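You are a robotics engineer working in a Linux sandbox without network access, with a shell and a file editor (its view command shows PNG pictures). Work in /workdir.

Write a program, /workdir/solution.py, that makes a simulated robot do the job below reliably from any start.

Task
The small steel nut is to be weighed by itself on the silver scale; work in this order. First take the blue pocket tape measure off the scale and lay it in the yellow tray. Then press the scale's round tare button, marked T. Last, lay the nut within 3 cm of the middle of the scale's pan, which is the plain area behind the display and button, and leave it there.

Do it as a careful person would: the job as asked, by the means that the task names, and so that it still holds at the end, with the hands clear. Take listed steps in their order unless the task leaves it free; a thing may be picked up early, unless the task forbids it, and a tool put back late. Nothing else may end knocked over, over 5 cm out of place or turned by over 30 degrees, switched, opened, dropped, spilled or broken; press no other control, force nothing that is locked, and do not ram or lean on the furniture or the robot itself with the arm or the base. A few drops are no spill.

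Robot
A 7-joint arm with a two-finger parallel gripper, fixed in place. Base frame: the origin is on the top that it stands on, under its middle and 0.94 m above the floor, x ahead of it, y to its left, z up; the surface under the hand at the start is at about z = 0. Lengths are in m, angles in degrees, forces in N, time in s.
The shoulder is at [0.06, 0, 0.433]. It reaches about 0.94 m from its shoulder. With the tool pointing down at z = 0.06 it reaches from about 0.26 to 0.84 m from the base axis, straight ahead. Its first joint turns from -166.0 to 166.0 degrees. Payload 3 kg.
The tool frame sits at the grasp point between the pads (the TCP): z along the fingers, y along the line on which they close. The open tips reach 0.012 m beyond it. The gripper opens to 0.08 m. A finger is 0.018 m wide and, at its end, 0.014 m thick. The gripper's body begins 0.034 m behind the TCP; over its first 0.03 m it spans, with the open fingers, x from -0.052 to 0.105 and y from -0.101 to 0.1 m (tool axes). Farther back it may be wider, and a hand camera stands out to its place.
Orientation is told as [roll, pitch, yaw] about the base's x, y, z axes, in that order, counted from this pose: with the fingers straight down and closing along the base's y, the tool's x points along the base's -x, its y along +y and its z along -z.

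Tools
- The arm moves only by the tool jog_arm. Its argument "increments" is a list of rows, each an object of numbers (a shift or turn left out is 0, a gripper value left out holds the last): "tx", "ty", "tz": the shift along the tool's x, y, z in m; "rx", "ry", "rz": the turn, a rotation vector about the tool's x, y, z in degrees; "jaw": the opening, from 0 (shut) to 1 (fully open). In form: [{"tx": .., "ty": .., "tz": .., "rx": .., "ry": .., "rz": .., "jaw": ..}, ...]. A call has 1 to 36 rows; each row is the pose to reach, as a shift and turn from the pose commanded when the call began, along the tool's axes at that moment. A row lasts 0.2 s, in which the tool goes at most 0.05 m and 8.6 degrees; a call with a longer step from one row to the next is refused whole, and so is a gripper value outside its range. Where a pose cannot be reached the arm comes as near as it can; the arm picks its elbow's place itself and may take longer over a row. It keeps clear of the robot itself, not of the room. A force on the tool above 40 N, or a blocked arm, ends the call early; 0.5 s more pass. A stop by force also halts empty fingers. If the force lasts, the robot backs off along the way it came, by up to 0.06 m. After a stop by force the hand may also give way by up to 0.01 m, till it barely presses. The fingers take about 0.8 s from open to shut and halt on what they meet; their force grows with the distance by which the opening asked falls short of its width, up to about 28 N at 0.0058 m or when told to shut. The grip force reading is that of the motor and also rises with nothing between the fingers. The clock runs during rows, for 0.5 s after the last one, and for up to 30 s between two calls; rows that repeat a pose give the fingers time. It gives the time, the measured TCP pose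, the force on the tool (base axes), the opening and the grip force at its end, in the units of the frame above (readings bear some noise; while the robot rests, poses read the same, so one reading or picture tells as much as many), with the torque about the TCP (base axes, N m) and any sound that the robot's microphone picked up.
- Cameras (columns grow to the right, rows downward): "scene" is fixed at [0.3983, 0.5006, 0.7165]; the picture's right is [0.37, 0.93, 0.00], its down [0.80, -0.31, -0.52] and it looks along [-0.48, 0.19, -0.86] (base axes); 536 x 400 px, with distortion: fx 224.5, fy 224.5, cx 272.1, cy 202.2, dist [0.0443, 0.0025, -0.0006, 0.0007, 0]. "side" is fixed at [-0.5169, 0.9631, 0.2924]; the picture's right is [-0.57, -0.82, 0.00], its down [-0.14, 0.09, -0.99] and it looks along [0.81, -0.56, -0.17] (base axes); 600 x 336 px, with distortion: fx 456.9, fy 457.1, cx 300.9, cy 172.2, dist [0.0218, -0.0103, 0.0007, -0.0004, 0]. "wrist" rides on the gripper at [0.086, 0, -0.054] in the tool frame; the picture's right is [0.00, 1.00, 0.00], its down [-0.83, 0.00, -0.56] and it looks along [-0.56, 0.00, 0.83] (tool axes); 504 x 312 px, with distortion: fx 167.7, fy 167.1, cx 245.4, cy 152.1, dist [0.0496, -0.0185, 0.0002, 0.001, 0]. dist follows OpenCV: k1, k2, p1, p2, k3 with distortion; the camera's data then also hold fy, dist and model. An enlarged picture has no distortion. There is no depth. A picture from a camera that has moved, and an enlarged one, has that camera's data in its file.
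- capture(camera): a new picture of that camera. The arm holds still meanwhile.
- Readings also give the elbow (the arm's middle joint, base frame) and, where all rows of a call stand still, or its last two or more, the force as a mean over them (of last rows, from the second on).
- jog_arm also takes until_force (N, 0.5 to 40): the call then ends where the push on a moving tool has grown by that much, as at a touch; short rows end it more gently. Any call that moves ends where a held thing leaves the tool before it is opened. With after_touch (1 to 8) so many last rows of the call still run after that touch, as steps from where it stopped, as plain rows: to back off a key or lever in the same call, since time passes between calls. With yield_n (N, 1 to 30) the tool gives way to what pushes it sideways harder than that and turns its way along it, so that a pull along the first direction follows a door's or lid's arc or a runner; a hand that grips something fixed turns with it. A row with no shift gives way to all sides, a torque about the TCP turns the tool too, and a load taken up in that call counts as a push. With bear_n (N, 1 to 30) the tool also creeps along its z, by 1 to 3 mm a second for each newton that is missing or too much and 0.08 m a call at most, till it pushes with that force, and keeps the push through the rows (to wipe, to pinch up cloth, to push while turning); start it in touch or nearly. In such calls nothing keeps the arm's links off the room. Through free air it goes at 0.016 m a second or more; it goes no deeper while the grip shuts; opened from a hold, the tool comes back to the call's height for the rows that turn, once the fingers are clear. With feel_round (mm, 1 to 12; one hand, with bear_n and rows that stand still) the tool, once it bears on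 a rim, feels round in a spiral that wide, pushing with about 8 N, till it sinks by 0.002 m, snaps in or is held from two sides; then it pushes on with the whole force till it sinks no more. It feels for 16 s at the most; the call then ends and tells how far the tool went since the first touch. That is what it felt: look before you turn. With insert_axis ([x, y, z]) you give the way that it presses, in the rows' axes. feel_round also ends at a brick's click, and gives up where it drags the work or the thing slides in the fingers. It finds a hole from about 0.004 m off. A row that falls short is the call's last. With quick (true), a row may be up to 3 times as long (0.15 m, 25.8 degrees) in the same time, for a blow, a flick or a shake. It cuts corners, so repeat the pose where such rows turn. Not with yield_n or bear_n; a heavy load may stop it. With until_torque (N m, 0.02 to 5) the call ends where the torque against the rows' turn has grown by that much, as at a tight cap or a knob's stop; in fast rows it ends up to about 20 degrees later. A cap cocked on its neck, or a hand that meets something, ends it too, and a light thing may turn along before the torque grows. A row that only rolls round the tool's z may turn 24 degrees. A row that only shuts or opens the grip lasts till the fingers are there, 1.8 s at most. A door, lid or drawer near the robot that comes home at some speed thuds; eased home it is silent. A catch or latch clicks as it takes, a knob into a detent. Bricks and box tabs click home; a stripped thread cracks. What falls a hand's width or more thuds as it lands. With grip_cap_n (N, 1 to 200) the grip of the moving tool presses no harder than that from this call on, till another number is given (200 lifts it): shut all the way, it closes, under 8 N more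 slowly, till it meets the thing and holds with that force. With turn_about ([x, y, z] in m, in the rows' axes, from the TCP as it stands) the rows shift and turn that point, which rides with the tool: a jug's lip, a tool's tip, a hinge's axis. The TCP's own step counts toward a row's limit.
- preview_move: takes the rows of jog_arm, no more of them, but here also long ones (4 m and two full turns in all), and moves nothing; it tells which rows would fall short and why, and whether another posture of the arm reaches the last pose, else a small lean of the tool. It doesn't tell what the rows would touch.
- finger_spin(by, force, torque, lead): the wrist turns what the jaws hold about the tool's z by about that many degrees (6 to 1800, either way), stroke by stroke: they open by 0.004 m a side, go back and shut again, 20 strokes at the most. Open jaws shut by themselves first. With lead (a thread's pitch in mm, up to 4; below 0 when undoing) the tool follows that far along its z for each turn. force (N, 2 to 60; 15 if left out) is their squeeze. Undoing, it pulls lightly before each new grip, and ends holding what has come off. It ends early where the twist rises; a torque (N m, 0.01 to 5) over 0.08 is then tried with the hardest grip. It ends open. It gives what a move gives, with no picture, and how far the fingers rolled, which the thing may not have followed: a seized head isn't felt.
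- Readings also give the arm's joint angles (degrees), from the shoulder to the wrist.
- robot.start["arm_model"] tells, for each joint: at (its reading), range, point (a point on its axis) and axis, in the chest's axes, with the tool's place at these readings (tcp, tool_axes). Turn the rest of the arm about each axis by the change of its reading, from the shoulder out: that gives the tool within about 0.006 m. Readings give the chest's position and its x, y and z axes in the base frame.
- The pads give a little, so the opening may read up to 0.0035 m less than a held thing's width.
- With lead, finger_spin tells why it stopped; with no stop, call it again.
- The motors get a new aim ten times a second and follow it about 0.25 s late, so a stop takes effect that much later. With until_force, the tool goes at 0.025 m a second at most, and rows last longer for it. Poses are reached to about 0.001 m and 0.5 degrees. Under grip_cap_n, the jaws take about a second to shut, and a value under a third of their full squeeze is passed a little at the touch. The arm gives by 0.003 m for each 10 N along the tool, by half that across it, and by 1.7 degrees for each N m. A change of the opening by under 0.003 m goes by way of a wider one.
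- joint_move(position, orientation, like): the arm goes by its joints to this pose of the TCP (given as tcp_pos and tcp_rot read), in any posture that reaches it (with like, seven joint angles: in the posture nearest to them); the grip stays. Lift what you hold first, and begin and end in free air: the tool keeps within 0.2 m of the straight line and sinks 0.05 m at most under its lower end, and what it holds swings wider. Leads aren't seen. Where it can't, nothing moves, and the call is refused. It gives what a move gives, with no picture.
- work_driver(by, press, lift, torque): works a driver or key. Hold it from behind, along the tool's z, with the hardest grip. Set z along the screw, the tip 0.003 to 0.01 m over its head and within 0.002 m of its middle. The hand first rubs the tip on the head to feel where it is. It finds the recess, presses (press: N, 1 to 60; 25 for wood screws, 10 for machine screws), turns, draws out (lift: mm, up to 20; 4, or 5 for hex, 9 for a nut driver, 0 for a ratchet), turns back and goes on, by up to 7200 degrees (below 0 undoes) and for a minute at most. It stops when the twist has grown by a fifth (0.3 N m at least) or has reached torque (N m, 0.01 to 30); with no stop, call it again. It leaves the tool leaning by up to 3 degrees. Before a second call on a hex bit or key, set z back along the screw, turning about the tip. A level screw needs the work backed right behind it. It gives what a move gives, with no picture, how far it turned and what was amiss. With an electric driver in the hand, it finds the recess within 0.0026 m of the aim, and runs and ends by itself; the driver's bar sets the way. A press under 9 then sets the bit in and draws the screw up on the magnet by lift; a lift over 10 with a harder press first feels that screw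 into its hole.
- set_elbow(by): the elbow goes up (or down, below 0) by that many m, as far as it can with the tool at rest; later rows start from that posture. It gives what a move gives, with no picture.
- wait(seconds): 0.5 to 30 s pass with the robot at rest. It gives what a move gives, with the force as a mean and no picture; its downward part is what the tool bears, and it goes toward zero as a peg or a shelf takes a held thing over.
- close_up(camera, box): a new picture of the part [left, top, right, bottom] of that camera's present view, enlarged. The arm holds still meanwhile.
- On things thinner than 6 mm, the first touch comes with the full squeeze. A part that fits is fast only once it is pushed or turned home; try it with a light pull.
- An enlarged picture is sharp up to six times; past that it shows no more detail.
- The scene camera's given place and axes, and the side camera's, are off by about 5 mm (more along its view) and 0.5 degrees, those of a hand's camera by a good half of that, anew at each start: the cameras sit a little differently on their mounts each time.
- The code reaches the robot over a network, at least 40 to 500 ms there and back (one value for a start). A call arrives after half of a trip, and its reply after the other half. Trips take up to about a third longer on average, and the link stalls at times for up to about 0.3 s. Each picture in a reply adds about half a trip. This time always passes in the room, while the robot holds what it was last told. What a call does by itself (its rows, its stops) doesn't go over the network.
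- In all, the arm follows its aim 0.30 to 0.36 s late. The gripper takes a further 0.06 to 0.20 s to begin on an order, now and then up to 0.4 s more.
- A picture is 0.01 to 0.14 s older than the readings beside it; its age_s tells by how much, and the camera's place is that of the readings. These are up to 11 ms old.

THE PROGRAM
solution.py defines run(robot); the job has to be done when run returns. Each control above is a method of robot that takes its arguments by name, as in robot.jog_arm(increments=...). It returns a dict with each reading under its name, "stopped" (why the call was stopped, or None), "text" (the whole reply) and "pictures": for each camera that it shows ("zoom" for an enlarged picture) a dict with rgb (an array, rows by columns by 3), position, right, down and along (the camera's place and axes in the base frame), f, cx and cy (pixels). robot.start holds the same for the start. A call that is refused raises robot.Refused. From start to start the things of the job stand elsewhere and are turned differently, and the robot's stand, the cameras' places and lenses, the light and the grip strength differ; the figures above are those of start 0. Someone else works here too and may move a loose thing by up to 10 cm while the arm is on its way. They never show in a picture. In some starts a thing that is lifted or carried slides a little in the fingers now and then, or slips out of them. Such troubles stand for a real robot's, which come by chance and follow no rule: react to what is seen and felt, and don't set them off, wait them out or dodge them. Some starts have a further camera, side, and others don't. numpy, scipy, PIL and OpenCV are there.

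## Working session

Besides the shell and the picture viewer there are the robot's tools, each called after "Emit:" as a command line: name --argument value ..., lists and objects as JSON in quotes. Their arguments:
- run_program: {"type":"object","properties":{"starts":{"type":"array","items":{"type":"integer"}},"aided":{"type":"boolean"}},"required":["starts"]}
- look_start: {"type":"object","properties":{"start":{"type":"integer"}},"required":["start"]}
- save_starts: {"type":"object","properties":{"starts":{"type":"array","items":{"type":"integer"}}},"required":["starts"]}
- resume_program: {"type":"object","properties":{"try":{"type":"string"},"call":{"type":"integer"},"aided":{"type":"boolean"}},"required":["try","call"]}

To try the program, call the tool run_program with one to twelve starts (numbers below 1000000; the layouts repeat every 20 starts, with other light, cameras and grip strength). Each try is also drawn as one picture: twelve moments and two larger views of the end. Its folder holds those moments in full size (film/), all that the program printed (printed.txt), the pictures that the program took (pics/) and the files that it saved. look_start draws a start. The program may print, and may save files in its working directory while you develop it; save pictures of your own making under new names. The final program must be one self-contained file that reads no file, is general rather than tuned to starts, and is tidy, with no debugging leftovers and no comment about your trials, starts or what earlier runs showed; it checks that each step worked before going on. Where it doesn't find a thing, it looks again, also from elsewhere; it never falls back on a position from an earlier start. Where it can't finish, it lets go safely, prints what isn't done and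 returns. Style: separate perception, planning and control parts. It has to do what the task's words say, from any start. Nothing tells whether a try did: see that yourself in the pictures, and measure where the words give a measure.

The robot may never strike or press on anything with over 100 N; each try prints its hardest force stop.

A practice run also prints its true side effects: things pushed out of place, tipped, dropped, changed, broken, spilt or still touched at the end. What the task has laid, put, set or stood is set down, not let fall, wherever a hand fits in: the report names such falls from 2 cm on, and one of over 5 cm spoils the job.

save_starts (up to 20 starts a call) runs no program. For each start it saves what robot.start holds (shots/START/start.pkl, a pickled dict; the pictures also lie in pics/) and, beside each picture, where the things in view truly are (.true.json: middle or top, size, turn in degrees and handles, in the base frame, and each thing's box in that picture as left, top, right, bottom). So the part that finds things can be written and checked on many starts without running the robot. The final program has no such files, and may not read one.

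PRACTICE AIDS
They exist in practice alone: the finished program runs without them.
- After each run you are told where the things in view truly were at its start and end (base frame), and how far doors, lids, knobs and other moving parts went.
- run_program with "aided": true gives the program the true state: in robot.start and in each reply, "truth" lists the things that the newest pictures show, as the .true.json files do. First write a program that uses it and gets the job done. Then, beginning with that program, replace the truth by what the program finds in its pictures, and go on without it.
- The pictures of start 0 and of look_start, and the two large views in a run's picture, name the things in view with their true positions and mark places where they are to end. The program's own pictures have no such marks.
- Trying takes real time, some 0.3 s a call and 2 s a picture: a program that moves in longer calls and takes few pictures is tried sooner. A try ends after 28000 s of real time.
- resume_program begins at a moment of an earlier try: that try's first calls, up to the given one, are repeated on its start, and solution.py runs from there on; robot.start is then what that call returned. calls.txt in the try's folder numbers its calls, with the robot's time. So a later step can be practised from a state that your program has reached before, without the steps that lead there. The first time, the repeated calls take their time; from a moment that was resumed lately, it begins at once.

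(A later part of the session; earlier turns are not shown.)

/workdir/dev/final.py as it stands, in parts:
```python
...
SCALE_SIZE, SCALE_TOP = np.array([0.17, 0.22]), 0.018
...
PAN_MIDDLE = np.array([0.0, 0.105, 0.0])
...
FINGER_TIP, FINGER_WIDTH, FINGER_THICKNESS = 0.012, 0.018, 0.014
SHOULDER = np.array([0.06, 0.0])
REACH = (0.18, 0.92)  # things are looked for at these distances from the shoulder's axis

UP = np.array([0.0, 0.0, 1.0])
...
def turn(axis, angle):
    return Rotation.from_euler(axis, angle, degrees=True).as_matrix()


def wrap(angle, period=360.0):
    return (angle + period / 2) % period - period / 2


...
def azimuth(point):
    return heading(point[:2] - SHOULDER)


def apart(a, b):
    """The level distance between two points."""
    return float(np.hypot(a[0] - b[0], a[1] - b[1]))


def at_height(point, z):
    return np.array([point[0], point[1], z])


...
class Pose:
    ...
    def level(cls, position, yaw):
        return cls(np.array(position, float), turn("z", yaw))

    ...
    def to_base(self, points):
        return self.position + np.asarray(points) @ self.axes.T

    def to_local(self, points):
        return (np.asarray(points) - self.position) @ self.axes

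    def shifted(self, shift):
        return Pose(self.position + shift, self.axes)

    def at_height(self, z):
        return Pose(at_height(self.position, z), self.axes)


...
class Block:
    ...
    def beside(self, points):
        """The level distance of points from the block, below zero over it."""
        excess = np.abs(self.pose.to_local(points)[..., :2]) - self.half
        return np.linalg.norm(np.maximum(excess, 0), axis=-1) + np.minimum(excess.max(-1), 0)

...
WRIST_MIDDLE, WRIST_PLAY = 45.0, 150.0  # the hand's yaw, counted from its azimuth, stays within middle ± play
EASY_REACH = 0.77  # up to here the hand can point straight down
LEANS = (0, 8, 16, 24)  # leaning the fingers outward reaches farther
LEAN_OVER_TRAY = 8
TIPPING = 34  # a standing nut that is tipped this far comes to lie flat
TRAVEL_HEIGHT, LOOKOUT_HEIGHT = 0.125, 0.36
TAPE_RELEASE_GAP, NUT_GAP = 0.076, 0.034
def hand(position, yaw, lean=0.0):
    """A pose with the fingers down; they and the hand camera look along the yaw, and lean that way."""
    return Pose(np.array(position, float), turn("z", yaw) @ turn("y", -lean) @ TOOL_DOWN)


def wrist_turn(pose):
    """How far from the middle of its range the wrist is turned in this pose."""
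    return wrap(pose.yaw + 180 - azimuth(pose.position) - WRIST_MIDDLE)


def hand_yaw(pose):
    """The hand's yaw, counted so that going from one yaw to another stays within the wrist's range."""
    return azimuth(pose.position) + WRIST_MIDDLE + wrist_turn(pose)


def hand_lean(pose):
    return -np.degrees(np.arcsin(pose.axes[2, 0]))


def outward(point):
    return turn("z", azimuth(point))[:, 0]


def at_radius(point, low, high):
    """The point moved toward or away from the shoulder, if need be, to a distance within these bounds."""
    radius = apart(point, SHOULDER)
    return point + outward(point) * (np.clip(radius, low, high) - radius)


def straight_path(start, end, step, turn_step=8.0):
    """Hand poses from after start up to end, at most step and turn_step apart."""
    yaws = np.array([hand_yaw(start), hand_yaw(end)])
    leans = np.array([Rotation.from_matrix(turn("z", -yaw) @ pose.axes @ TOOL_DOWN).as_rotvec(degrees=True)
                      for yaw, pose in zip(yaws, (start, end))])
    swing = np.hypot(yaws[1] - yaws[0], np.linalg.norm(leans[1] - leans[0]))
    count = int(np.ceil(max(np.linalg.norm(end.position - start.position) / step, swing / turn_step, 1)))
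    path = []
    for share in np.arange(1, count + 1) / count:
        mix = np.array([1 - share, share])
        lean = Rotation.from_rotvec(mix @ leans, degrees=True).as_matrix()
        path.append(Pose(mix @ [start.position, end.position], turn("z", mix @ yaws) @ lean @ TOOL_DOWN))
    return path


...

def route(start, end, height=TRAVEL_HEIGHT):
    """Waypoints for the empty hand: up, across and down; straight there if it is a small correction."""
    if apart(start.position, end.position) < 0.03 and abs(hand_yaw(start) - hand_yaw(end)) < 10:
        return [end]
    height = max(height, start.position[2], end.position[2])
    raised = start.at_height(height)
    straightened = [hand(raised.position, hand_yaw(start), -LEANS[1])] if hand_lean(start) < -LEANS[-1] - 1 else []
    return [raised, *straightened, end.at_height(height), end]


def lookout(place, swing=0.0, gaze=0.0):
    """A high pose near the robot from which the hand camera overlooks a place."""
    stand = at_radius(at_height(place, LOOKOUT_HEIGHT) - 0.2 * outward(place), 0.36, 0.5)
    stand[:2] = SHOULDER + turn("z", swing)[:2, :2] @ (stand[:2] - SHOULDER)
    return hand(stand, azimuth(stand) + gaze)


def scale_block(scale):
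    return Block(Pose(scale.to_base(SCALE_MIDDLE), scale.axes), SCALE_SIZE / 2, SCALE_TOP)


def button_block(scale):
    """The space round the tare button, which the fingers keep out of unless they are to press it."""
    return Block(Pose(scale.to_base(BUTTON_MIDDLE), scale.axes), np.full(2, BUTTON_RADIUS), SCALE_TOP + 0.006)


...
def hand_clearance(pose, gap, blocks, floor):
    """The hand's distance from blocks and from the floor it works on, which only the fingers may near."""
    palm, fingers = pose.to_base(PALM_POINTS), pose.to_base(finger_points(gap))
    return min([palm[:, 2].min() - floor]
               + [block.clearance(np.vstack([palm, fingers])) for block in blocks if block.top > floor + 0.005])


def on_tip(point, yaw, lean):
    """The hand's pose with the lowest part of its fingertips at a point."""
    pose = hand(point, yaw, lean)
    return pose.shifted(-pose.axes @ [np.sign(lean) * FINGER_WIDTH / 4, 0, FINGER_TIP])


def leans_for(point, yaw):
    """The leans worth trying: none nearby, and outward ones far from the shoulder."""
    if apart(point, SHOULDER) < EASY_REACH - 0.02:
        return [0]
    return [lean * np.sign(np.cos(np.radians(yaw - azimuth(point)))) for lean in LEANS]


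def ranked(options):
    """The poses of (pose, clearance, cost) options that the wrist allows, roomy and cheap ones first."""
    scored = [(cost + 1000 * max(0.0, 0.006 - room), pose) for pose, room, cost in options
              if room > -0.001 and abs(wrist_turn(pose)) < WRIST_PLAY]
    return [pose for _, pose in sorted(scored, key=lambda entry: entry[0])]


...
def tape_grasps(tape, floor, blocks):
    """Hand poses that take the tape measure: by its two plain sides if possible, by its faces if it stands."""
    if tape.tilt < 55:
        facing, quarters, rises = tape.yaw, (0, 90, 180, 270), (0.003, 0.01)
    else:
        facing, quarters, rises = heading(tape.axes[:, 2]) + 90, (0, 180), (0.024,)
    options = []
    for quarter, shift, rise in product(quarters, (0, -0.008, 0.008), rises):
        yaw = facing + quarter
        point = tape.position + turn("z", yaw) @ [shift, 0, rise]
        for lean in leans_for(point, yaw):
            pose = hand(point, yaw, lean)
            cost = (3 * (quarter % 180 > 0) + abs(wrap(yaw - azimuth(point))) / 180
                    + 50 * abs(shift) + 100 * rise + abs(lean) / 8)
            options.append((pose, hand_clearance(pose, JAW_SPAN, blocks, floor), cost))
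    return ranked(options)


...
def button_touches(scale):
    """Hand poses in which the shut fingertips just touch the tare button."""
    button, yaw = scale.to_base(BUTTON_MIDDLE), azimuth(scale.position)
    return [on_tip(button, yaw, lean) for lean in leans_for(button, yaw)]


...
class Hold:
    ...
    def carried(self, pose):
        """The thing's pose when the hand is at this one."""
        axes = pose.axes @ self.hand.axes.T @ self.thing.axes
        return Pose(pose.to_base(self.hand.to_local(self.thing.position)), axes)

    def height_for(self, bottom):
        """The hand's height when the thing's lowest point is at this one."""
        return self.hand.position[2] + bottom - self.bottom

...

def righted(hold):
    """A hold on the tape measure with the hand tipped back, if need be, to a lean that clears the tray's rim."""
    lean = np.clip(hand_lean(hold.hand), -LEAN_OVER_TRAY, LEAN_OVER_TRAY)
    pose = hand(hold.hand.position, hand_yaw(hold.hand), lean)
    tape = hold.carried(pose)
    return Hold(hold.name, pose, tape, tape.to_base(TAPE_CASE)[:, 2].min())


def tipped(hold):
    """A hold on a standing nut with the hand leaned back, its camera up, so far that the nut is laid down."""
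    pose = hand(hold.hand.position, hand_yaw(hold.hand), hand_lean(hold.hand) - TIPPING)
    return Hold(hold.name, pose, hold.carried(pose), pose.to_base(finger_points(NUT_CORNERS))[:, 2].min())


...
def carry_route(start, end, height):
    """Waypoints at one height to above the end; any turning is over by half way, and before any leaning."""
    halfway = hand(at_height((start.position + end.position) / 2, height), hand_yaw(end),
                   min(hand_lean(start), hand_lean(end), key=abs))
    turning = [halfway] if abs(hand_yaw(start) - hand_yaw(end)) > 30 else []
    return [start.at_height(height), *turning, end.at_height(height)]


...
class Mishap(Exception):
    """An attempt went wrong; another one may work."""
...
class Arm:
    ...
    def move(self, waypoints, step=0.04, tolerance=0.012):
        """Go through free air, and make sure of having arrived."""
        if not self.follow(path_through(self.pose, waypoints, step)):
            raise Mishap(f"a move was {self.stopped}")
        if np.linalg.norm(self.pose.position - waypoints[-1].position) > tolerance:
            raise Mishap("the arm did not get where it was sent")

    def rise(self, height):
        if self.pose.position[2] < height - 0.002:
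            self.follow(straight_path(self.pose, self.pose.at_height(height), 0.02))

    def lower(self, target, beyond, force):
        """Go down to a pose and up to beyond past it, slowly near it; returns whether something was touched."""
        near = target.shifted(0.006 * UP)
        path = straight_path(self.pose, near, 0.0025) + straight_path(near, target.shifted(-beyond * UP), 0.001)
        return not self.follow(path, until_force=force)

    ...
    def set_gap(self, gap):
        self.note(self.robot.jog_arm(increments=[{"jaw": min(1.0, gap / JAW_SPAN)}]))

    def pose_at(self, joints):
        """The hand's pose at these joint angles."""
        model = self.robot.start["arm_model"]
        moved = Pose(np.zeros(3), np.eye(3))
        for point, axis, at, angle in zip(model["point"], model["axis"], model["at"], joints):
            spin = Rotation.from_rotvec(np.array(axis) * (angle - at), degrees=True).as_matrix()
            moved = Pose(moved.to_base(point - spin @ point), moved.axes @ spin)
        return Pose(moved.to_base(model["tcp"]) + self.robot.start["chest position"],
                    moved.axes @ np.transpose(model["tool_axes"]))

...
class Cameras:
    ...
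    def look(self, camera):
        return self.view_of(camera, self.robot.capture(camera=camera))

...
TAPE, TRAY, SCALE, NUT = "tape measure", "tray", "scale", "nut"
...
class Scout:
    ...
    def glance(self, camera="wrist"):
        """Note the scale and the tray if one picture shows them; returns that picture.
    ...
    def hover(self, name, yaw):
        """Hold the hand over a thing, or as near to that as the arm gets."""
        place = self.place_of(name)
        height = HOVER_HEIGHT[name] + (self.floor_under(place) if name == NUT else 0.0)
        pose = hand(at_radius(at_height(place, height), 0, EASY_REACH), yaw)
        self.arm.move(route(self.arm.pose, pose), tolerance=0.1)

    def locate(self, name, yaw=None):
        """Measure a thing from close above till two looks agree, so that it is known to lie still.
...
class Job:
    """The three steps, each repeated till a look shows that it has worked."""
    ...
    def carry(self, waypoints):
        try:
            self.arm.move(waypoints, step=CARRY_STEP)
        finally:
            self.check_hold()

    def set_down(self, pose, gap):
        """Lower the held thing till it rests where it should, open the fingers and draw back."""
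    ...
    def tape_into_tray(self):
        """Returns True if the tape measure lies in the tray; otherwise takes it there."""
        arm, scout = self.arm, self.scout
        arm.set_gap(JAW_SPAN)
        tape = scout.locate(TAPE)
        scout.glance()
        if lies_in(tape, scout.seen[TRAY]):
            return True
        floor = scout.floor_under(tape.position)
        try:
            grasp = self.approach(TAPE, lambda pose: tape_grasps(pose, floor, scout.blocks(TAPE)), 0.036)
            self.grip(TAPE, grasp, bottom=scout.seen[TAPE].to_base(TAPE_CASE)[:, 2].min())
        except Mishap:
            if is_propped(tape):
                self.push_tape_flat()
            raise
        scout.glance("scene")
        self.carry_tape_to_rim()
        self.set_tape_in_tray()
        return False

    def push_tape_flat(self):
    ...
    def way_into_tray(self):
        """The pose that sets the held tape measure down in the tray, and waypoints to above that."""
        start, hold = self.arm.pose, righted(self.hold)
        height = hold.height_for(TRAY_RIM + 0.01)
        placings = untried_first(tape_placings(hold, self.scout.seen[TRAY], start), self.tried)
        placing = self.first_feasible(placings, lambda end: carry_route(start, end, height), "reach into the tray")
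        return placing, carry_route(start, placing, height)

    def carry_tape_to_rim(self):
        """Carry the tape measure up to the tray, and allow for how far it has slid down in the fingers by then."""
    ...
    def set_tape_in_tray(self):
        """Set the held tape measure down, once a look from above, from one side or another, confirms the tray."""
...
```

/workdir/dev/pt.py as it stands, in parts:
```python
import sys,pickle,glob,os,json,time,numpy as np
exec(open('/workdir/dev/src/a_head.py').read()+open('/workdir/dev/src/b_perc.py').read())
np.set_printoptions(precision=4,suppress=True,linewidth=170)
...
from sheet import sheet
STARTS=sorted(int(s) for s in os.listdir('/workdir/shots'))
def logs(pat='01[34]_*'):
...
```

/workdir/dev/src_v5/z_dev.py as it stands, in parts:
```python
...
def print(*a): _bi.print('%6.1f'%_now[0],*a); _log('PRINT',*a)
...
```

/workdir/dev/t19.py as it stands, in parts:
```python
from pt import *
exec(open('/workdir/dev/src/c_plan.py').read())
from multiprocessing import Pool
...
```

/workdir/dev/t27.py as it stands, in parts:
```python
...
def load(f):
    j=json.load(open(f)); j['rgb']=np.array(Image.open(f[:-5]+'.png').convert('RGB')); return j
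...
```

```bash
cd /workdir/dev && python - <<'E'
import pickle,numpy as np,os
print({tuple(np.round(np.array(s['chest position'])+s['arm_model']['point'][0],3)) for s in (pickle.load(open(f'/workdir/shots/{d}/start.pkl','rb')) for d in os.listdir('/workdir/shots'))})
def sub(path,pairs):
    s=open(path).read()
    for a,b in pairs:
        assert s.count(a)==1,(path,a,s.count(a)); s=s.replace(a,b)
    open(path,'w').write(s)
sub('src/a_head.py',[('SHOULDER = np.array([0.06, 0.0])\n','''SHOULDER, SHOULDER_HEIGHT = np.array([0.06, 0.0]), 0.433
ARM_LENGTH = 0.719  # from the shoulder to the wrist, stretched
WRIST_ASIDE, WRIST_BEHIND = 0.088, 0.207  # from the grasp point
''')])
s=open('src/c_plan.py').read()
righted=s[s.index('def righted(hold):'):s.index('def tipped(hold):')]
old_route=s[s.index('def route('):s.index('def lookout(')]
sub('src/c_plan.py',[
('LEANS = (0, 8, 16, 24)  # leaning the fingers outward reaches farther\nLEAN_OVER_TRAY = 8\n',
 'LEANS = (0, 8, 16, 24, 32, 40)  # leaning the fingers outward reaches farther\nSLIGHT_LEAN = 10  # up to this the hand can turn freely, and fits into the tray\n'),
(righted,''),
(old_route,'''def route(start, end, height=TRAVEL_HEIGHT):
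    """Waypoints for the empty hand: up, across and down; straight there if it is a small correction.

    A leaning hand is drawn in and set upright for the way across, so that it can turn.
    """
    if apart(start.position, end.position) < 0.03 and abs(hand_yaw(start) - hand_yaw(end)) < 10:
        return [end]
    height = max(height, start.position[2], end.position[2])
    first, last = start.at_height(height), end.at_height(height)
    return [first, *(drawn_in(pose) for pose in (first, last) if abs(hand_lean(pose)) > SLIGHT_LEAN), last, end]


def overhead(point, yaw):
    """A pose at a point from which to look down; if it is far, leaning out with the camera up, or else short of it."""
    poses = [hand(point, yaw, lean) for lean in leans_for(point, yaw) if lean <= 0]
    return next((pose for pose in poses if slack(pose) > 0.015), drawn_in(hand(point, yaw)))


'''),
('''def outward(point):''','''def slack(pose):
    """How much farther the arm could stretch in this pose."""
    x, y, z = pose.to_local([*SHOULDER, SHOULDER_HEIGHT])
    return ARM_LENGTH - np.hypot(np.hypot(x, y) - WRIST_ASIDE, z + WRIST_BEHIND)


def outward(point):'''),
('''def straight_path(''','''def drawn_in(pose):
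    """The nearest upright pose within easy reach."""
    return hand(at_radius(pose.position, 0, EASY_REACH), hand_yaw(pose))


def straight_path('''),
('''options that the wrist allows, roomy''','''options that the arm and wrist allow, roomy'''),
('''              if room > -0.001 and abs(wrist_turn(pose)) < WRIST_PLAY]''','''              if room > -0.001 and slack(pose) > 0.003 and abs(wrist_turn(pose)) < WRIST_PLAY]'''),
('''product(quarters, (0, -0.008, 0.008), rises)''','''product(quarters, (0, -0.008, 0.008, -0.016, 0.016), rises)'''),
('''+ 50 * abs(shift) + 100 * rise''','''+ 6000 * shift ** 2 + 100 * rise'''),
('''    return [on_tip(button, yaw, lean) for lean in leans_for(button, yaw)]
''','''    poses = [on_tip(button, yaw, lean) for lean in leans_for(button, yaw)]
    return ranked((pose, hand_clearance(pose, 0.0, [], SCALE_TOP), hand_lean(pose)) for pose in poses)
'''),
])
sub('src/e_job.py',[
('''        pose = hand(at_radius(at_height(place, height), 0, EASY_REACH), yaw)
        self.arm.move(route(self.arm.pose, pose), tolerance=0.1)''','''        self.arm.move(route(self.arm.pose, overhead(at_height(place, height), yaw)), tolerance=0.1)'''),
('''        scout.glance("scene")
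        self.carry_tape_to_rim()
        self.set_tape_in_tray()
        return False
''','''        if abs(hand_lean(grasp)) > SLIGHT_LEAN:
            self.bring_tape_nearer()
        else:
            scout.glance("scene")
            self.carry_tape_to_rim()
            self.set_tape_in_tray()
        return False

    def bring_tape_nearer(self):
        """Set a tape measure that lay far off down on the near part of the pan, where it can be taken upright."""
        middle = self.scout.seen[SCALE].to_base(PAN_MIDDLE)
        placing = self.hold.placing(middle - 0.03 * outward(middle), 0)
        self.carry(carry_route(self.arm.pose, placing, self.hold.height_for(SCALE_TOP + 0.01)))
        self.scout.seen[TAPE] = self.hold.carried(placing)
        if not self.set_down(placing, TAPE_RELEASE_GAP):
            raise Mishap("the tape measure could not be set down on the pan")
'''),
('''start, hold = self.arm.pose, righted(self.hold)''','''start, hold = self.arm.pose, self.hold'''),
('''"""Returns True if the tape measure lies in the tray; otherwise takes it there."""''','''"""Returns True if the tape measure lies in the tray; otherwise takes it there, or nearer if it is far."""'''),
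])
E
./build.sh && awk 'length>120' final.py; grep -n "LEAN_OVER_TRAY\|righted" final.py
cat > u15.py <<'E'
exec(open('/workdir/dev/final.py').read())
rng=np.random.default_rng(0)
scale=Pose.level([0.373,0.716,0.018],-135); scale=Pose(scale.to_base(-PAN_MIDDLE),scale.axes)
blocks=[scale_block(scale),button_block(scale)]
rows=[]
while len(rows)<150:
    d=rng.uniform(0.045,0.1); a=rng.uniform(0,360); c=np.array([0.37,0.714,0.033])+turn('z',a)[:,0]*d
    r=apart(c,SHOULDER)
    if r<0.8 or blocks[0].beside(c)>-0.005: continue
    tape=Pose.level(c,-135+(rng.uniform(-45,45) if len(rows)%2 else 0))
    g=[p for p in tape_grasps(tape,SCALE_TOP,blocks) if slack(p.shifted(0.004*(outward(p.position)-UP)))>0]
    rows.append((r,wrap(tape.yaw-azimuth(c),180),*((hand_lean(g[0]),apart(g[0].position,c)*1000,(g[0].position[2]-c[2])*1000,wrap(g[0].yaw-tape.yaw,180),slack(g[0])*1000) if g else (np.nan,)*5)))
rows=np.array(sorted(rows)); np.set_printoptions(precision=3,suppress=True,linewidth=150)
print(rows[:100:6]); print(rows[100:]); print('none',np.isnan(rows[:,2]).sum())
E
time python u15.py
```

```text
{(np.float64(0.06), np.float64(0.0), np.float64(0.433))}
1491 ../final.py
[[  0.8   -16.551   8.      8.      3.      0.     11.469]
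 [  0.803   9.603   8.      8.      3.     -0.      9.786]
 [  0.805 -69.251   8.      8.      3.    -90.      5.5  ]
 [  0.807 -16.965   8.      8.      3.      0.      5.087]
 [  0.81   25.899  16.      0.      3.      0.     10.685]
 [  0.814 -26.85   16.      0.      3.      0.      6.533]
 [  0.817 -35.48   16.      8.      3.      0.      6.392]
 [  0.82  -47.491  24.      8.      3.     -0.      6.701]
 [  0.821 -26.621  16.      8.      3.      0.      6.357]
 [  0.825 -44.76   24.      8.     10.      0.      6.419]
 [  0.826 -23.805  24.      0.      3.      0.      9.765]
 [  0.828   1.713  16.      8.      3.     -0.      5.111]
 [  0.834 -20.522  24.      8.      3.      0.     10.048]
 [  0.837 -22.16   24.      8.      3.      0.      7.315]
 [  0.839 -26.155  24.      8.     10.      0.      5.603]
 [  0.841  -5.546  24.      8.      3.     -0.      6.967]
 [  0.843 -30.438 -32.      8.      3.      0.      6.716]]
[[  0.844  -5.415  24.      8.     10.      0.      6.68 ]
 [  0.845  -1.034  24.      8.     10.      0.      6.37 ]
 [  0.847 -22.953 -32.      8.      3.      0.      7.046]
 [  0.847 -34.625 -40.      8.      3.      0.      6.383]
 [  0.847 -47.085     nan     nan     nan     nan     nan]
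 [  0.847 -22.651 -32.      8.      3.      0.      6.958]
 [  0.847 -28.652 -32.      8.     10.      0.      6.329]
 [  0.848 -24.439 -32.      8.      3.      0.      5.492]
 [  0.848 -20.464 -32.      8.      3.      0.      7.075]
 [  0.848 -31.351 -40.      8.      3.      0.      7.658]
 [  0.848 -35.449 -40.      8.     10.      0.      7.212]
 [  0.848 -24.283 -32.      8.     10.      0.      7.666]
 [  0.849  -4.096  24.     16.      3.      0.      7.368]
 [  0.849  -6.809  24.     16.      3.      0.      6.86 ]
 [  0.849 -55.03      nan     nan     nan     nan     nan]
 [  0.85   -5.246  24.     16.      3.     -0.      6.222]
 [  0.85    2.156  24.     16.      3.      0.      6.433]
 [  0.85  -45.258     nan     nan     nan     nan     nan]
 [  0.85  -19.55  -32.      8.     10.      0.      7.712]
 [  0.851 -21.486 -32.      8.     10.      0.      6.399]
 [  0.851   0.66   24.     16.      3.     -0.      5.471]
 [  0.852 -57.254     nan     nan     nan     nan     nan]
 [  0.852 -22.723 -40.      8.      3.      0.      8.053]
 [  0.854 -60.685     nan     nan     nan     nan     nan]
 [  0.855 -21.932 -40.      8.      3.      0.      5.644]
 [  0.855 -21.832 -40.      8.      3.      0.      5.612]
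 [  0.855 -12.344 -40.      8.      3.      0.      7.469]
 [  0.856 -22.868 -32.     16.      3.      0.      5.664]
 [  0.856   2.842 -32.      8.     10.      0.      5.847]
 [  0.857 -56.166     nan     nan     nan     nan     nan]
 [  0.858 -55.745     nan     nan     nan     nan     nan]
 [  0.858 -22.734 -32.     16.     10.      0.      5.89 ]
 [  0.858 -19.87  -40.      8.     10.      0.      6.033]
 [  0.859 -22.032 -32.     16.     10.      0.      5.85 ]
 [  0.859 -21.415 -32.     16.     10.      0.      5.498]
 [  0.86  -66.405     nan     nan     nan     nan     nan]
 [  0.86  -14.892 -40.      8.     10.      0.      5.36 ]
 [  0.861 -46.986     nan     nan     nan     nan     nan]
 [  0.862 -23.504 -40.     16.      3.      0.      5.269]
 [  0.862 -30.307     nan     nan     nan     nan     nan]
 [  0.864 -23.204 -40.     16.     10.      0.      6.397]
 [  0.864 -21.26  -40.     16.     10.      0.      6.893]
 [  0.864 -23.868 -40.     16.     10.      0.      5.584]
 [  0.865 -35.406     nan     nan     nan     nan     nan]
 [  0.866 -21.97      nan     nan     nan     nan     nan]
 [  0.867 -24.696     nan     nan     nan     nan     nan]
 [  0.869 -12.073     nan     nan     nan     nan     nan]
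 [  0.869 -23.109     nan     nan     nan     nan     nan]
 [  0.87  -23.666     nan     nan     nan     nan     nan]
 [  0.87  -23.132     nan     nan     nan     nan     nan]]
none 18
real	0m7.003s
user	0m6.887s
sys	0m0.120s
```

Emit:
run_program --starts '[5018,528,188,406]' --aided true

```text
start 5018: the program ran to its end; ended at 208 s after 147 calls; force stops 0; side effects: none; picture: runs/051_start5018/film.png
truly, at the start (base frame, m): pocket tape measure middle [0.37, 0.714, 0.034], turned -135.0 degrees; yellow to test tray top [0.076, 0.572, 0.002], turned 99.0 degrees; parts scale tare button middle [0.261, 0.75, 0.019], slid to -0.0 (shut 0.0, open 0.002); nut middle [0.198, 0.693, 0.004], turned -135.0 degrees; parts scale pan top [0.373, 0.716, 0.018], turned -135.0 degrees; yellow tray middle [0.076, 0.572, 0.018], turned 99.0 degrees; work glove middle [0.378, 0.501, 0.011]; paper towel roll middle [0.41, 0.275, 0.105], turned -135.0 degrees
truly, at the end (base frame, m): pocket tape measure middle [0.07, 0.57, 0.02], turned -135.0 degrees; yellow to test tray top [0.076, 0.572, 0.002], turned 99.0 degrees; parts scale tare button middle [0.261, 0.75, 0.019], slid to -0.0 (shut 0.0, open 0.002); nut middle [0.371, 0.713, 0.022], turned -173.0 degrees; parts scale pan top [0.373, 0.716, 0.018], turned -135.0 degrees; yellow tray middle [0.076, 0.572, 0.018], turned 99.0 degrees; work glove middle [0.378, 0.501, 0.011]; parts scale middle [0.36, 0.728, 0.009], turned -135.0 degrees; pull-out desk tray middle [0.361, 0.643, -0.099], slid to 0.0 (shut 0.0, open 0.25)
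truly, parts that move: parts scale tare button slides from 0 (shut) to 2 (open) mm: -0 at the start, -0 to 2 on the way, -0 at the end; pull-out desk tray slides from 0 (shut) to 250 (open) mm: 0 at the start, 0 to 0 on the way, 0 at the end; laptop lid turns from 0 (shut) to 125 (open) degrees: 96 at the start, 96 to 96 on the way, 96 at the end
  86.9 Trying again to lay the tape measure in the tray: the tape measure slipped out of the fingers.
 202.1 Done: the tape measure is in the tray, the scale is tared, and the nut lies on its pan.
 208.3 calls 147 pics 56 previews 11 real 401 cpu 12

start 528: the program ran to its end; ended at 149 s after 101 calls; force stops 0; side effects: none; picture: runs/051_start528/film.png
truly, at the start (base frame, m): pocket tape measure middle [0.37, 0.714, 0.034], turned -135.0 degrees; yellow to test tray top [0.163, 0.348, 0.002], turned -114.0 degrees; parts scale tare button middle [0.261, 0.75, 0.019], slid to -0.0 (shut 0.0, open 0.002); nut middle [0.198, 0.693, 0.004], turned -135.0 degrees; parts scale pan top [0.373, 0.716, 0.018], turned -135.0 degrees; paper towel roll middle [0.41, 0.275, 0.105], turned -135.0 degrees; yellow tray middle [0.163, 0.348, 0.018], turned -114.0 degrees; work glove middle [0.378, 0.501, 0.011]; parts scale middle [0.36, 0.728, 0.009], turned -135.0 degrees; laptop power supply middle [0.29, 0.092, 0.014], turned -135.0 degrees
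truly, at the end (base frame, m): pocket tape measure middle [0.157, 0.346, 0.02], turned -135.0 degrees; yellow to test tray top [0.163, 0.348, 0.002], turned -114.0 degrees; parts scale tare button middle [0.261, 0.75, 0.019], slid to -0.0 (shut 0.0, open 0.002); nut middle [0.37, 0.712, 0.022], turned -173.0 degrees; parts scale pan top [0.373, 0.716, 0.018], turned -135.0 degrees; yellow tray middle [0.163, 0.348, 0.018], turned -114.0 degrees; paper towel roll middle [0.41, 0.275, 0.105], turned -135.0 degrees; work glove middle [0.378, 0.501, 0.011]
truly, parts that move: parts scale tare button slides from 0 (shut) to 2 (open) mm: -0 at the start, -0 to 2 on the way, -0 at the end; laptop lid turns from 0 (shut) to 125 (open) degrees: 96 at the start, 96 to 96 on the way, 96 at the end
 142.7 Done: the tape measure is in the tray, the scale is tared, and the nut lies on its pan.
 149.2 calls 101 pics 39 previews 7 real 289 cpu 8

start 188: the program ran to its end; ended at 162 s after 99 calls; force stops 0; side effects: none; picture: runs/051_start188/film.png
truly, at the start (base frame, m): pocket tape measure middle [0.37, 0.714, 0.034], turned -135.0 degrees; yellow to test tray top [0.163, 0.348, 0.002], turned -114.0 degrees; parts scale tare button middle [0.261, 0.75, 0.019], slid to -0.0 (shut 0.0, open 0.002); nut middle [0.198, 0.693, 0.004], turned -135.0 degrees; parts scale pan top [0.373, 0.716, 0.018], turned -135.0 degrees; yellow tray middle [0.163, 0.348, 0.018], turned -114.0 degrees; work glove middle [0.378, 0.501, 0.011]; paper towel roll middle [0.41, 0.275, 0.105], turned -135.0 degrees
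truly, at the end (base frame, m): pocket tape measure middle [0.156, 0.342, 0.02], turned -134.0 degrees; yellow to test tray top [0.163, 0.348, 0.002], turned -114.0 degrees; parts scale tare button middle [0.261, 0.75, 0.019], slid to -0.0 (shut 0.0, open 0.002); nut middle [0.374, 0.713, 0.022], turned -174.0 degrees; parts scale pan top [0.373, 0.716, 0.018], turned -135.0 degrees; yellow tray middle [0.163, 0.348, 0.018], turned -114.0 degrees; paper towel roll middle [0.41, 0.275, 0.105], turned -135.0 degrees; work glove middle [0.378, 0.501, 0.011]; laptop power supply middle [0.29, 0.092, 0.014], turned -135.0 degrees
truly, parts that move: parts scale tare button slides from 0 (shut) to 2 (open) mm: -0 at the start, -0 to 2 on the way, -0 at the end; laptop lid turns from 0 (shut) to 125 (open) degrees: 96 at the start, 96 to 96 on the way, 96 at the end
 154.2 Done: the tape measure is in the tray, the scale is tared, and the nut lies on its pan.
 161.3 calls 99 pics 38 previews 6 real 296 cpu 8

start 406: the program ran to its end; ended at 169 s after 100 calls; force stops 0; side effects: none; picture: runs/051_start406/film.png
truly, at the start (base frame, m): pocket tape measure middle [0.405, 0.679, 0.034], turned -135.0 degrees; yellow to test tray top [0.036, 0.459, 0.002], turned -21.0 degrees; parts scale tare button middle [0.296, 0.715, 0.019], slid to -0.0 (shut 0.0, open 0.002); nut middle [0.233, 0.658, 0.004], turned -135.0 degrees; parts scale pan top [0.408, 0.68, 0.018], turned -135.0 degrees; paper towel roll middle [0.445, 0.24, 0.105], turned -135.0 degrees; work glove middle [0.414, 0.465, 0.011]; laptop power supply middle [0.325, 0.057, 0.014], turned -135.0 degrees; long cardboard box middle [0.612, 0.173, 0.068], turned -143.0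 degrees; yellow tray middle [0.036, 0.459, 0.018], turned -21.0 degrees; laptop lead middle [0.628, 0.357, 0.005]
truly, at the end (base frame, m): pocket tape measure middle [0.033, 0.453, 0.02], turned -134.0 degrees; yellow to test tray top [0.036, 0.459, 0.002], turned -21.0 degrees; parts scale tare button middle [0.296, 0.715, 0.019], slid to -0.0 (shut 0.0, open 0.002); nut middle [0.412, 0.68, 0.022], turned -117.0 degrees; parts scale pan top [0.408, 0.68, 0.018], turned -135.0 degrees; yellow tray middle [0.036, 0.459, 0.018], turned -21.0 degrees; work glove middle [0.414, 0.465, 0.011]
truly, parts that move: parts scale tare button slides from 0 (shut) to 2 (open) mm: -0 at the start, -0 to 2 on the way, -0 at the end; pull-out desk tray slides from 0 (shut) to 250 (open) mm: 0 at the start, 0 to 0 on the way, 0 at the end; laptop lid turns from 0 (shut) to 125 (open) degrees: 96 at the start, 96 to 96 on the way, 96 at the end
 160.8 Done: the tape measure is in the tray, the scale is tared, and the nut lies on its pan.
 168.6 calls 100 pics 38 previews 7 real 301 cpu 8
```

```bash
cd /workdir && awk '$1>28 && $1<125' runs/051_start5018/log.txt | grep -v "close_up\|capture" | cut -c1-200 | head -75; for s in 528 188 406; do echo $s; grep "measure_tape" runs/051_start$s/log.txt | awk '{gsub(/[\[\]]/," "); printf "%s:%.3f ", $1, sqrt(($3-0.06)^2+$4^2)}'; echo; grep "'jaw': 0.0}" runs/051_start$s/log.txt | cut -c1-130; done
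```

```text
  29.8 24 jog_arm 9 {}  [0.3745, 0.7155, 0.1224] [0.0, 0.1, 66.1] F [0.03, -0.06, 0.35] gap 0.08   
  29.8       mount_error (array([ 0.0027,  0.0018, -0.0047]), 0.00011588881651225513)
  31.5 26 jog_arm 1 {} {'jaw': 1.0} [0.3744, 0.7155, 0.1225] [0.0, 0.1, 66.1] F [0.01, -0.16, -0.04] gap 0.08   
  33.0 27 jog_arm 3 {}  [0.3747, 0.7167, 0.1224] [0.0, 0.1, 66.1] F [0.44, -0.17, -0.07] gap 0.08   
  33.0       measure_tape [0.3734 0.7179 0.033 ] yaw 45.0 tilt 0.0 err [-5.1 -0.4 -1. ] -0.0 truetilt 0
  33.0       measure_scale [0.3744 0.7169 0.018 ] yaw -134.3 tilt 0.0 err [-1.6  0.3 -0. ] 0.7 truetilt None
  33.0       measure_tray None
  33.0 30 preview_move every row is in reach
  36.3 31 jog_arm 7 {}  [0.3731, 0.7185, 0.1214] [0.0, -0.1, 45.1] F [-0.05, -0.1, -0.4] gap 0.08   
  36.3       measure_tape [0.3735 0.7179 0.033 ] yaw 44.7 tilt 0.0 err [-5.3 -0.3 -1. ] -0.3 truetilt 0
  39.0 33 jog_arm 7 {}  [0.3695, 0.7112, 0.0711] [0.0, -0.1, 45.1] F [-0.12, 0.2, -0.04] gap 0.08   
  39.0       measure_tape [0.3809 0.7697 0.033 ] yaw 45.5 tilt 0.0 err [-5.4  0.1 -1. ] 0.5 truetilt 0
  41.3 35 jog_arm 4 {}  [0.3725, 0.7178, 0.1227] [0.0, -0.1, 45.1] F [0.15, -0.37, 0.07] gap 0.08   
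  41.3       measure_tape [0.3802 0.7701 0.033 ] yaw 44.4 tilt 0.0 err [-5.2 -0.6 -1. ] -0.6 truetilt 0
  43.1 37 jog_arm 3 {}  [0.3547, 0.7117, 0.1225] [0.0, -0.1, 45.1] F [0.09, 0.26, -0.3] gap 0.08   
  43.1       measure_tape [0.3805 0.7699 0.033 ] yaw 44.1 tilt 0.0 err [-5.3 -0.3 -1. ] -0.9 truetilt 0
  43.1 39 preview_move every row is in reach
  45.1 40 jog_arm 3 {}  [0.3565, 0.7111, 0.1221] [0.0, 0.2, 43.8] F [0.31, 0.15, -0.12] gap 0.08   
  45.1       measure_tape [0.3804 0.7699 0.033 ] yaw 45.0 tilt 0.0 err [-5.2 -0.3 -1. ] -0.0 truetilt 0
  48.3 42 jog_arm 10 {}  [0.3749, 0.7644, 0.0709] [-0.3, -23.9, 44.1] F [0.15, 0.21, -0.02] gap 0.08   
  48.3       measure_tape [0.3786 0.769  0.033 ] yaw 49.3 tilt 0.0 err [-3.3 -1.  -1. ] 4.3 truetilt 0
  53.9 44 jog_arm 20 {'until_force': 5}  [0.3751, 0.7643, 0.0375] [0.3, -24.0, 43.9] F [-0.1, -0.35, 0.1] gap 0.08   
  56.0 45 jog_arm 1 {} {'jaw': 0.0} [0.3751, 0.7644, 0.0376] [0.3, -24.0, 43.9] F [-0.14, -0.08, 0.25] gap 0.065   
  59.0 46 jog_arm 11 {}  [0.3573, 0.6823, 0.0469] [0.3, -24.0, 43.9] F [0.05, -0.32, -1.35] gap 0.065   
  62.0 47 jog_arm 18 {'until_force': 3}  [0.3569, 0.682, 0.0375] [0.3, -24.0, 43.9] F [0.4, 0.2, 0.3] gap 0.065 stopped in row 12: the force on the tool changed by as much as was asked; the commanded 
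  63.9 48 jog_arm 1 {} {'jaw': 0.95} [0.3561, 0.6812, 0.0375] [0.3, -24.0, 43.9] F [-0.01, -0.03, 0.0] gap 0.0759   
  66.1 49 jog_arm 7 {}  [0.3575, 0.6812, 0.1249] [0.3, -24.0, 43.9] F [-0.06, -0.34, 0.19] gap 0.0759   
  67.4 50 jog_arm 1 {} {'jaw': 1.0} [0.3575, 0.6812, 0.1249] [0.3, -24.0, 43.9] F [0.2, 0.09, 0.26] gap 0.0797   
  70.4 51 jog_arm 11 {}  [0.3623, 0.6874, 0.1225] [-0.2, 0.0, 66.6] F [-0.05, -0.1, -0.15] gap 0.0797   
  70.4       measure_tape [0.3614 0.688  0.033 ] yaw 44.7 tilt 0.0 err [-5.3 -0.5 -1. ] 0.7 truetilt 0
  70.4       measure_scale [0.3749 0.718  0.018 ] yaw -133.4 tilt 0.0 err [-2.7 -0.1 -0. ] 1.6 truetilt None
  70.4       measure_tray None
  70.4 54 preview_move every row is in reach
  73.4 55 jog_arm 7 {}  [0.3611, 0.6887, 0.1218] [-0.1, 0.0, 44.4] F [0.1, -0.09, 0.09] gap 0.0797   
  73.4       measure_tape [0.3612 0.6882 0.033 ] yaw 43.9 tilt 0.0 err [-5.2 -0.7 -1. ] -0.1 truetilt 0
  76.0 57 jog_arm 7 {}  [0.3609, 0.6881, 0.072] [0.2, 0.1, 44.9] F [0.22, 0.34, -0.28] gap 0.0797   
  76.0       measure_tape [0.3615 0.6883 0.033 ] yaw 45.5 tilt 0.0 err [-5.5 -0.7 -1. ] 1.5 truetilt 0
  81.3 59 jog_arm 21 {'until_force': 5}  [0.3611, 0.688, 0.0357] [0.2, 0.1, 44.9] F [-0.24, 0.27, 0.01] gap 0.0797   
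  83.4 60 jog_arm 1 {} {'jaw': 0.0} [0.3611, 0.6881, 0.0359] [0.2, 0.1, 44.5] F [0.08, -0.05, 0.14] gap 0.0651   
  83.4       measure_scale None
  83.4       measure_tray None
  83.4 62 preview_move every row is in reach
  83.4       measure_sag 0.0013761747012172865
  86.9 64 jog_arm 18 {}  [0.3253, 0.6737, 0.0631] [0.0, 0.1, 44.6] F [-0.2, 0.0, 0.7] gap 0.0002 stopped in row 9: the held thing left the tool; the commanded pose is now the measured one  
  86.9 PRINT Trying again to lay the tape measure in the tray: the tape measure slipped out of the fingers.
  88.9 65 jog_arm 6 {}  [0.3255, 0.674, 0.1258] [0.0, 0.0, 44.5] F [-0.05, 0.07, 0.06] gap 0.0002   
  90.7 66 jog_arm 1 {} {'jaw': 1.0} [0.3255, 0.674, 0.1256] [0.0, 0.1, 44.5] F [0.06, 0.17, -0.17] gap 0.0797   
  91.7 67 jog_arm 1 {} {'jaw': 1.0} [0.3255, 0.674, 0.1256] [0.0, 0.1, 44.5] F [-0.12, 0.01, 0.24] gap 0.0797   
  94.0 68 jog_arm 7 {}  [0.3254, 0.6726, 0.1207] [-0.1, 0.1, 68.3] F [0.0, 0.0, -0.39] gap 0.0797   
  94.0       measure_tape [0.3605 0.6892 0.033 ] yaw 44.5 tilt 0.0 err [-5.4 -0.6 -1. ] 0.5 truetilt 0
  96.2 70 jog_arm 5 {}  [0.362, 0.6902, 0.1222] [0.3, -0.3, 66.8] F [0.18, 0.38, 0.08] gap 0.0797   
  96.2       measure_tape [0.3599 0.689  0.033 ] yaw 44.8 tilt 0.0 err [-4.9 -0.8 -1. ] 0.8 truetilt 0
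  96.2       measure_scale [0.3749 0.718  0.018 ] yaw -133.5 tilt 0.0 err [-2.7 -0.1 -0. ] 1.5 truetilt None
  96.2       measure_tray None
  96.2 73 preview_move every row is in reach
  99.4 74 jog_arm 7 {}  [0.3593, 0.6882, 0.1222] [-0.2, -0.1, 44.8] F [0.3, 0.09, 0.38] gap 0.0797   
  99.4       measure_tape [0.36   0.6887 0.033 ] yaw 44.4 tilt 0.0 err [-4.8 -0.6 -1. ] 0.4 truetilt 0
 102.0 76 jog_arm 7 {}  [0.3592, 0.689, 0.0723] [-0.2, -0.1, 44.8] F [0.05, -0.05, 0.08] gap 0.0797   
 102.0       measure_tape [0.3601 0.6891 0.033 ] yaw 45.8 tilt 0.0 err [-5.1 -0.9 -1. ] 1.8 truetilt 0
 107.7 78 jog_arm 21 {'until_force': 5}  [0.3607, 0.6889, 0.0361] [0.2, 0.3, 44.7] F [-0.28, 0.27, -0.26] gap 0.0797   
 109.8 79 jog_arm 1 {} {'jaw': 0.0} [0.3608, 0.6889, 0.0362] [0.2, 0.2, 44.7] F [0.0, 0.12, 0.11] gap 0.0649   
 109.8       measure_scale None
 109.8       measure_tray None
 109.8 81 preview_move every row is in reach
 109.8       measure_sag 0.0015334498727403029
 115.4 83 jog_arm 18 {}  [0.2214, 0.6305, 0.0638] [0.2, 0.2, 44.7] F [-0.13, -0.02, -1.34] gap 0.0649   
 115.4       measure_sag 0.001775873218996575
 115.4 85 preview_move every row is in reach
 119.9 86 jog_arm 16 {}  [0.0823, 0.5725, 0.0628] [0.2, 0.2, 44.7] F [-0.24, 0.16, -0.77] gap 0.0649   
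 119.9       measure_tray [0.0741 0.5728 0.    ] yaw 8.8 tilt 0.0 err [ 1.1  1.8 -2. ] -0.2 truetilt None
 119.9 88 preview_move every row is in reach
 122.1 89 jog_arm 4 {}  [0.0745, 0.5725, 0.0623] [0.2, 0.2, 44.7] F [-0.27, 0.19, -1.01] gap 0.0649   
 122.1       measure_tray [0.0743 0.5727 0.    ] yaw 8.9 tilt 0.0 err [ 0.9  1.6 -2. ] -0.1 truetilt None
528
0.0:0.781 6.8:0.060 6.8:0.776 16.6:0.780 18.4:0.780 31.9:0.781 35.4:0.781 38.1:0.782 74.1:0.362 142.7:0.361 
  45.7 33 jog_arm 1 {} {'jaw': 0.0} [0.3665, 0.711, 0.0359] [0.0, 0.1, 45.4] F [0.02, -0.07, -0.01] gap 0.065   
  87.9 61 jog_arm 1 {} {'jaw': 0.0} [0.2581, 0.749, 0.0625] [0.0, 0.0, 73.1] F [-0.01, 0.0, 0.14] gap 0.0002   
 118.8 82 jog_arm 1 {} {'jaw': 0.0} [0.1971, 0.6925, 0.0133] [0.3, 0.1, 105.8] F [-0.01, 0.09, 0.11] gap 0.0156   
188
0.0:0.780 8.7:0.060 8.7:0.782 19.3:0.782 33.6:0.781 35.8:0.780 39.7:0.780 42.6:0.781 77.5:0.357 154.2:0.357 
  50.5 33 jog_arm 1 {} {'jaw': 0.0} [0.3692, 0.7085, 0.0371] [0.0, -0.1, 45.7] F [-0.07, -0.08, 0.2] gap 0.065   
  95.2 59 jog_arm 1 {} {'jaw': 0.0} [0.2584, 0.7479, 0.0621] [-0.1, 0.1, 73.2] F [-0.03, -0.08, 0.03] gap 0.0001   
 129.2 80 jog_arm 1 {} {'jaw': 0.0} [0.1992, 0.6896, 0.0134] [-0.1, 0.2, 105.8] F [0.0, 0.02, -0.14] gap 0.0155   
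406
0.0:0.762 8.1:0.759 18.1:0.763 20.4:0.764 35.8:0.763 40.1:0.763 43.2:0.764 82.8:0.453 85.1:0.453 160.8:0.453 
  51.3 32 jog_arm 1 {} {'jaw': 0.0} [0.4106, 0.6776, 0.0362] [0.1, 0.0, 45.6] F [0.06, -0.05, 0.13] gap 0.0653   
  99.4 60 jog_arm 1 {} {'jaw': 0.0} [0.2967, 0.7132, 0.0614] [-0.1, -0.1, 69.8] F [-0.01, -0.1, 0.05] gap 0.0001   
 135.1 81 jog_arm 1 {} {'jaw': 0.0} [0.2331, 0.6551, 0.0135] [0.3, 0.1, 46.0] F [0.01, 0.13, 0.17] gap 0.0157   
```

View /workdir/runs/051_start5018/film.png

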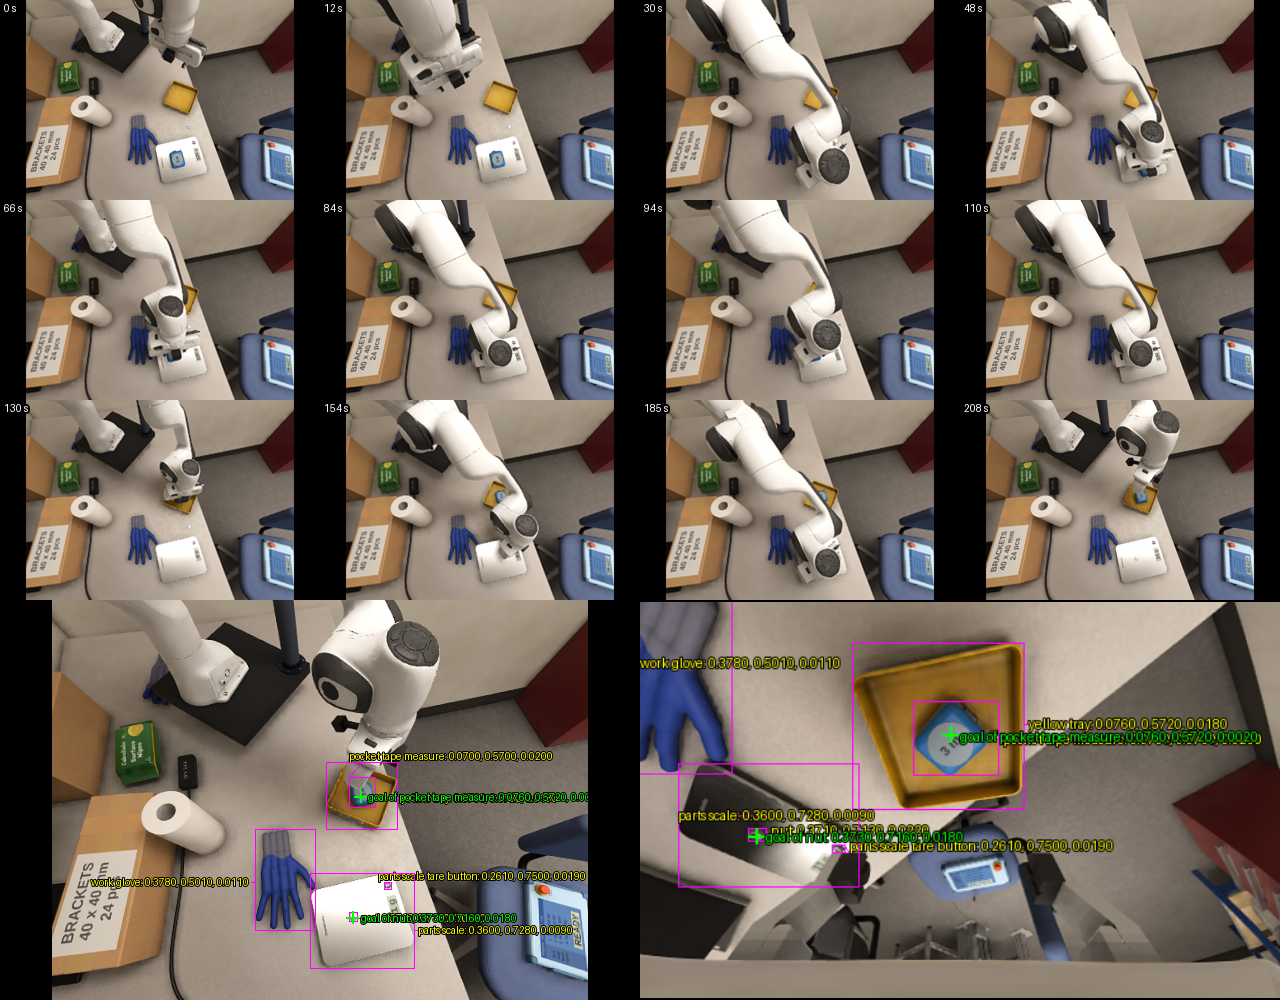

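```bash
cd /workdir/dev && cat > src/z_resume.py <<'E'

# ---- development only: complete robot.start after a resume
_run2=run
def run(robot):
    if 'scene' not in (robot.start.get('pictures') or {}) or 'wrist' not in robot.start['pictures']:
        pics={c:list(robot.capture(camera=c)['pictures'].values())[0] for c in ('scene','wrist')}
        robot.start['pictures']=pics
    _run2(robot)
E
cat > src/z_far.py <<'E'

# ---- practice hook (development only): put the tape measure far off first
_into=Job.tape_into_tray; _done=set()
def _hook(self):
    if _done: return _into(self)
    _done.add(1); arm,scout=self.arm,self.scout
    rng=np.random.default_rng(int(np.asarray(arm.robot.start['pictures']['wrist']['rgb'],int).sum()))
    tape=scout.locate(TAPE); scout.glance(); blocks=scout.blocks(TAPE)
    for _ in range(4000):
        c=tape.position+turn('z',rng.uniform(0,360))[:,0]*rng.uniform(0.05,0.105)
        if blocks[0].beside(c)>-0.012 or blocks[1].beside(c)<0.05 or apart(c,SHOULDER)<min(0.853,apart(tape.position,SHOULDER)+0.085): continue
        goal=Pose(c,tape.axes); gs=[g for g in tape_grasps(goal,SCALE_TOP,blocks) if slack(g)>0.0055]
        if gs: break
    far=gs[0]; tape=scout.locate(TAPE); near=far.shifted(at_height(tape.position-c,0))
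    arm.move(route(arm.pose,near.shifted(0.036*UP)),step=0.03); arm.lower(near,0,5); arm.set_gap(0)
    arm.move(carry_route(arm.pose,far,far.position[2]+0.008),step=0.012); arm.lower(far,0.002,3); arm.set_gap(0.078); arm.rise(0.125)
    scout.hover(TAPE,azimuth(c)); scout.cameras.look('wrist'); t=_T['pocket tape measure']
    print('HOOK tape at',t['centre'],'radius %.3f'%apart(t['centre'],SHOULDER),'lean',round(hand_lean(far)))
    return False
Job.tape_into_tray=_hook
E
cat > build.sh <<'E'
#!/bin/bash
cd /workdir/dev/src
cat a_head.py b_perc.py c_plan.py d_ctrl.py e_job.py > ../final.py
if [ "$1" = final ]; then cp ../final.py /workdir/solution.py
else cat ../final.py z_dev.py ${1:+z_$1.py} > /workdir/solution.py; fi
python -m py_compile /workdir/solution.py && wc -l ../final.py; rm -rf /workdir/__pycache__
E
./build.sh resume
```

```text
1491 ../final.py
```

Emit:
resume_program --try "049_start5018" --call 41 --aided true

```text
start 5018: the program ran to its end; ended at 258 s after 142 calls; force stops 0; side effects: none; picture: runs/052_start5018/film.png
truly, at the start (base frame, m): pocket tape measure middle [0.37, 0.714, 0.034], turned -135.0 degrees; yellow to test tray top [0.076, 0.572, 0.002], turned 99.0 degrees; parts scale tare button middle [0.261, 0.75, 0.019], slid to -0.0 (shut 0.0, open 0.002); nut middle [0.198, 0.693, 0.004], turned -135.0 degrees; parts scale pan top [0.373, 0.716, 0.018], turned -135.0 degrees; yellow tray middle [0.076, 0.572, 0.018], turned 99.0 degrees; work glove middle [0.378, 0.501, 0.011]; paper towel roll middle [0.41, 0.275, 0.105], turned -135.0 degrees
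truly, at the end (base frame, m): pocket tape measure middle [0.067, 0.569, 0.02], turned -135.0 degrees; yellow to test tray top [0.076, 0.572, 0.002], turned 99.0 degrees; parts scale tare button middle [0.261, 0.75, 0.019], slid to -0.0 (shut 0.0, open 0.002); nut middle [0.369, 0.707, 0.022], turned -174.0 degrees; parts scale pan top [0.373, 0.716, 0.018], turned -135.0 degrees; yellow tray middle [0.076, 0.572, 0.018], turned 99.0 degrees; work glove middle [0.378, 0.501, 0.011]; parts scale middle [0.36, 0.728, 0.009], turned -135.0 degrees; pull-out desk tray middle [0.361, 0.643, -0.099], slid to 0.0 (shut 0.0, open 0.25)
truly, parts that move: parts scale tare button slides from 0 (shut) to 2 (open) mm: -0 at the start, -0 to 2 on the way, -0 at the end; pull-out desk tray slides from 0 (shut) to 250 (open) mm: 0 at the start, 0 to 0 on the way, 0 at the end; laptop lid turns from 0 (shut) to 125 (open) degrees: 96 at the start, 96 to 96 on the way, 96 at the end
 137.7 Trying again to lay the tape measure in the tray: the tape measure slipped out of the fingers.
 251.4 Done: the tape measure is in the tray, the scale is tared, and the nut lies on its pan.
 257.8 calls 140 pics 52 previews 11 real 396 cpu 13
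```

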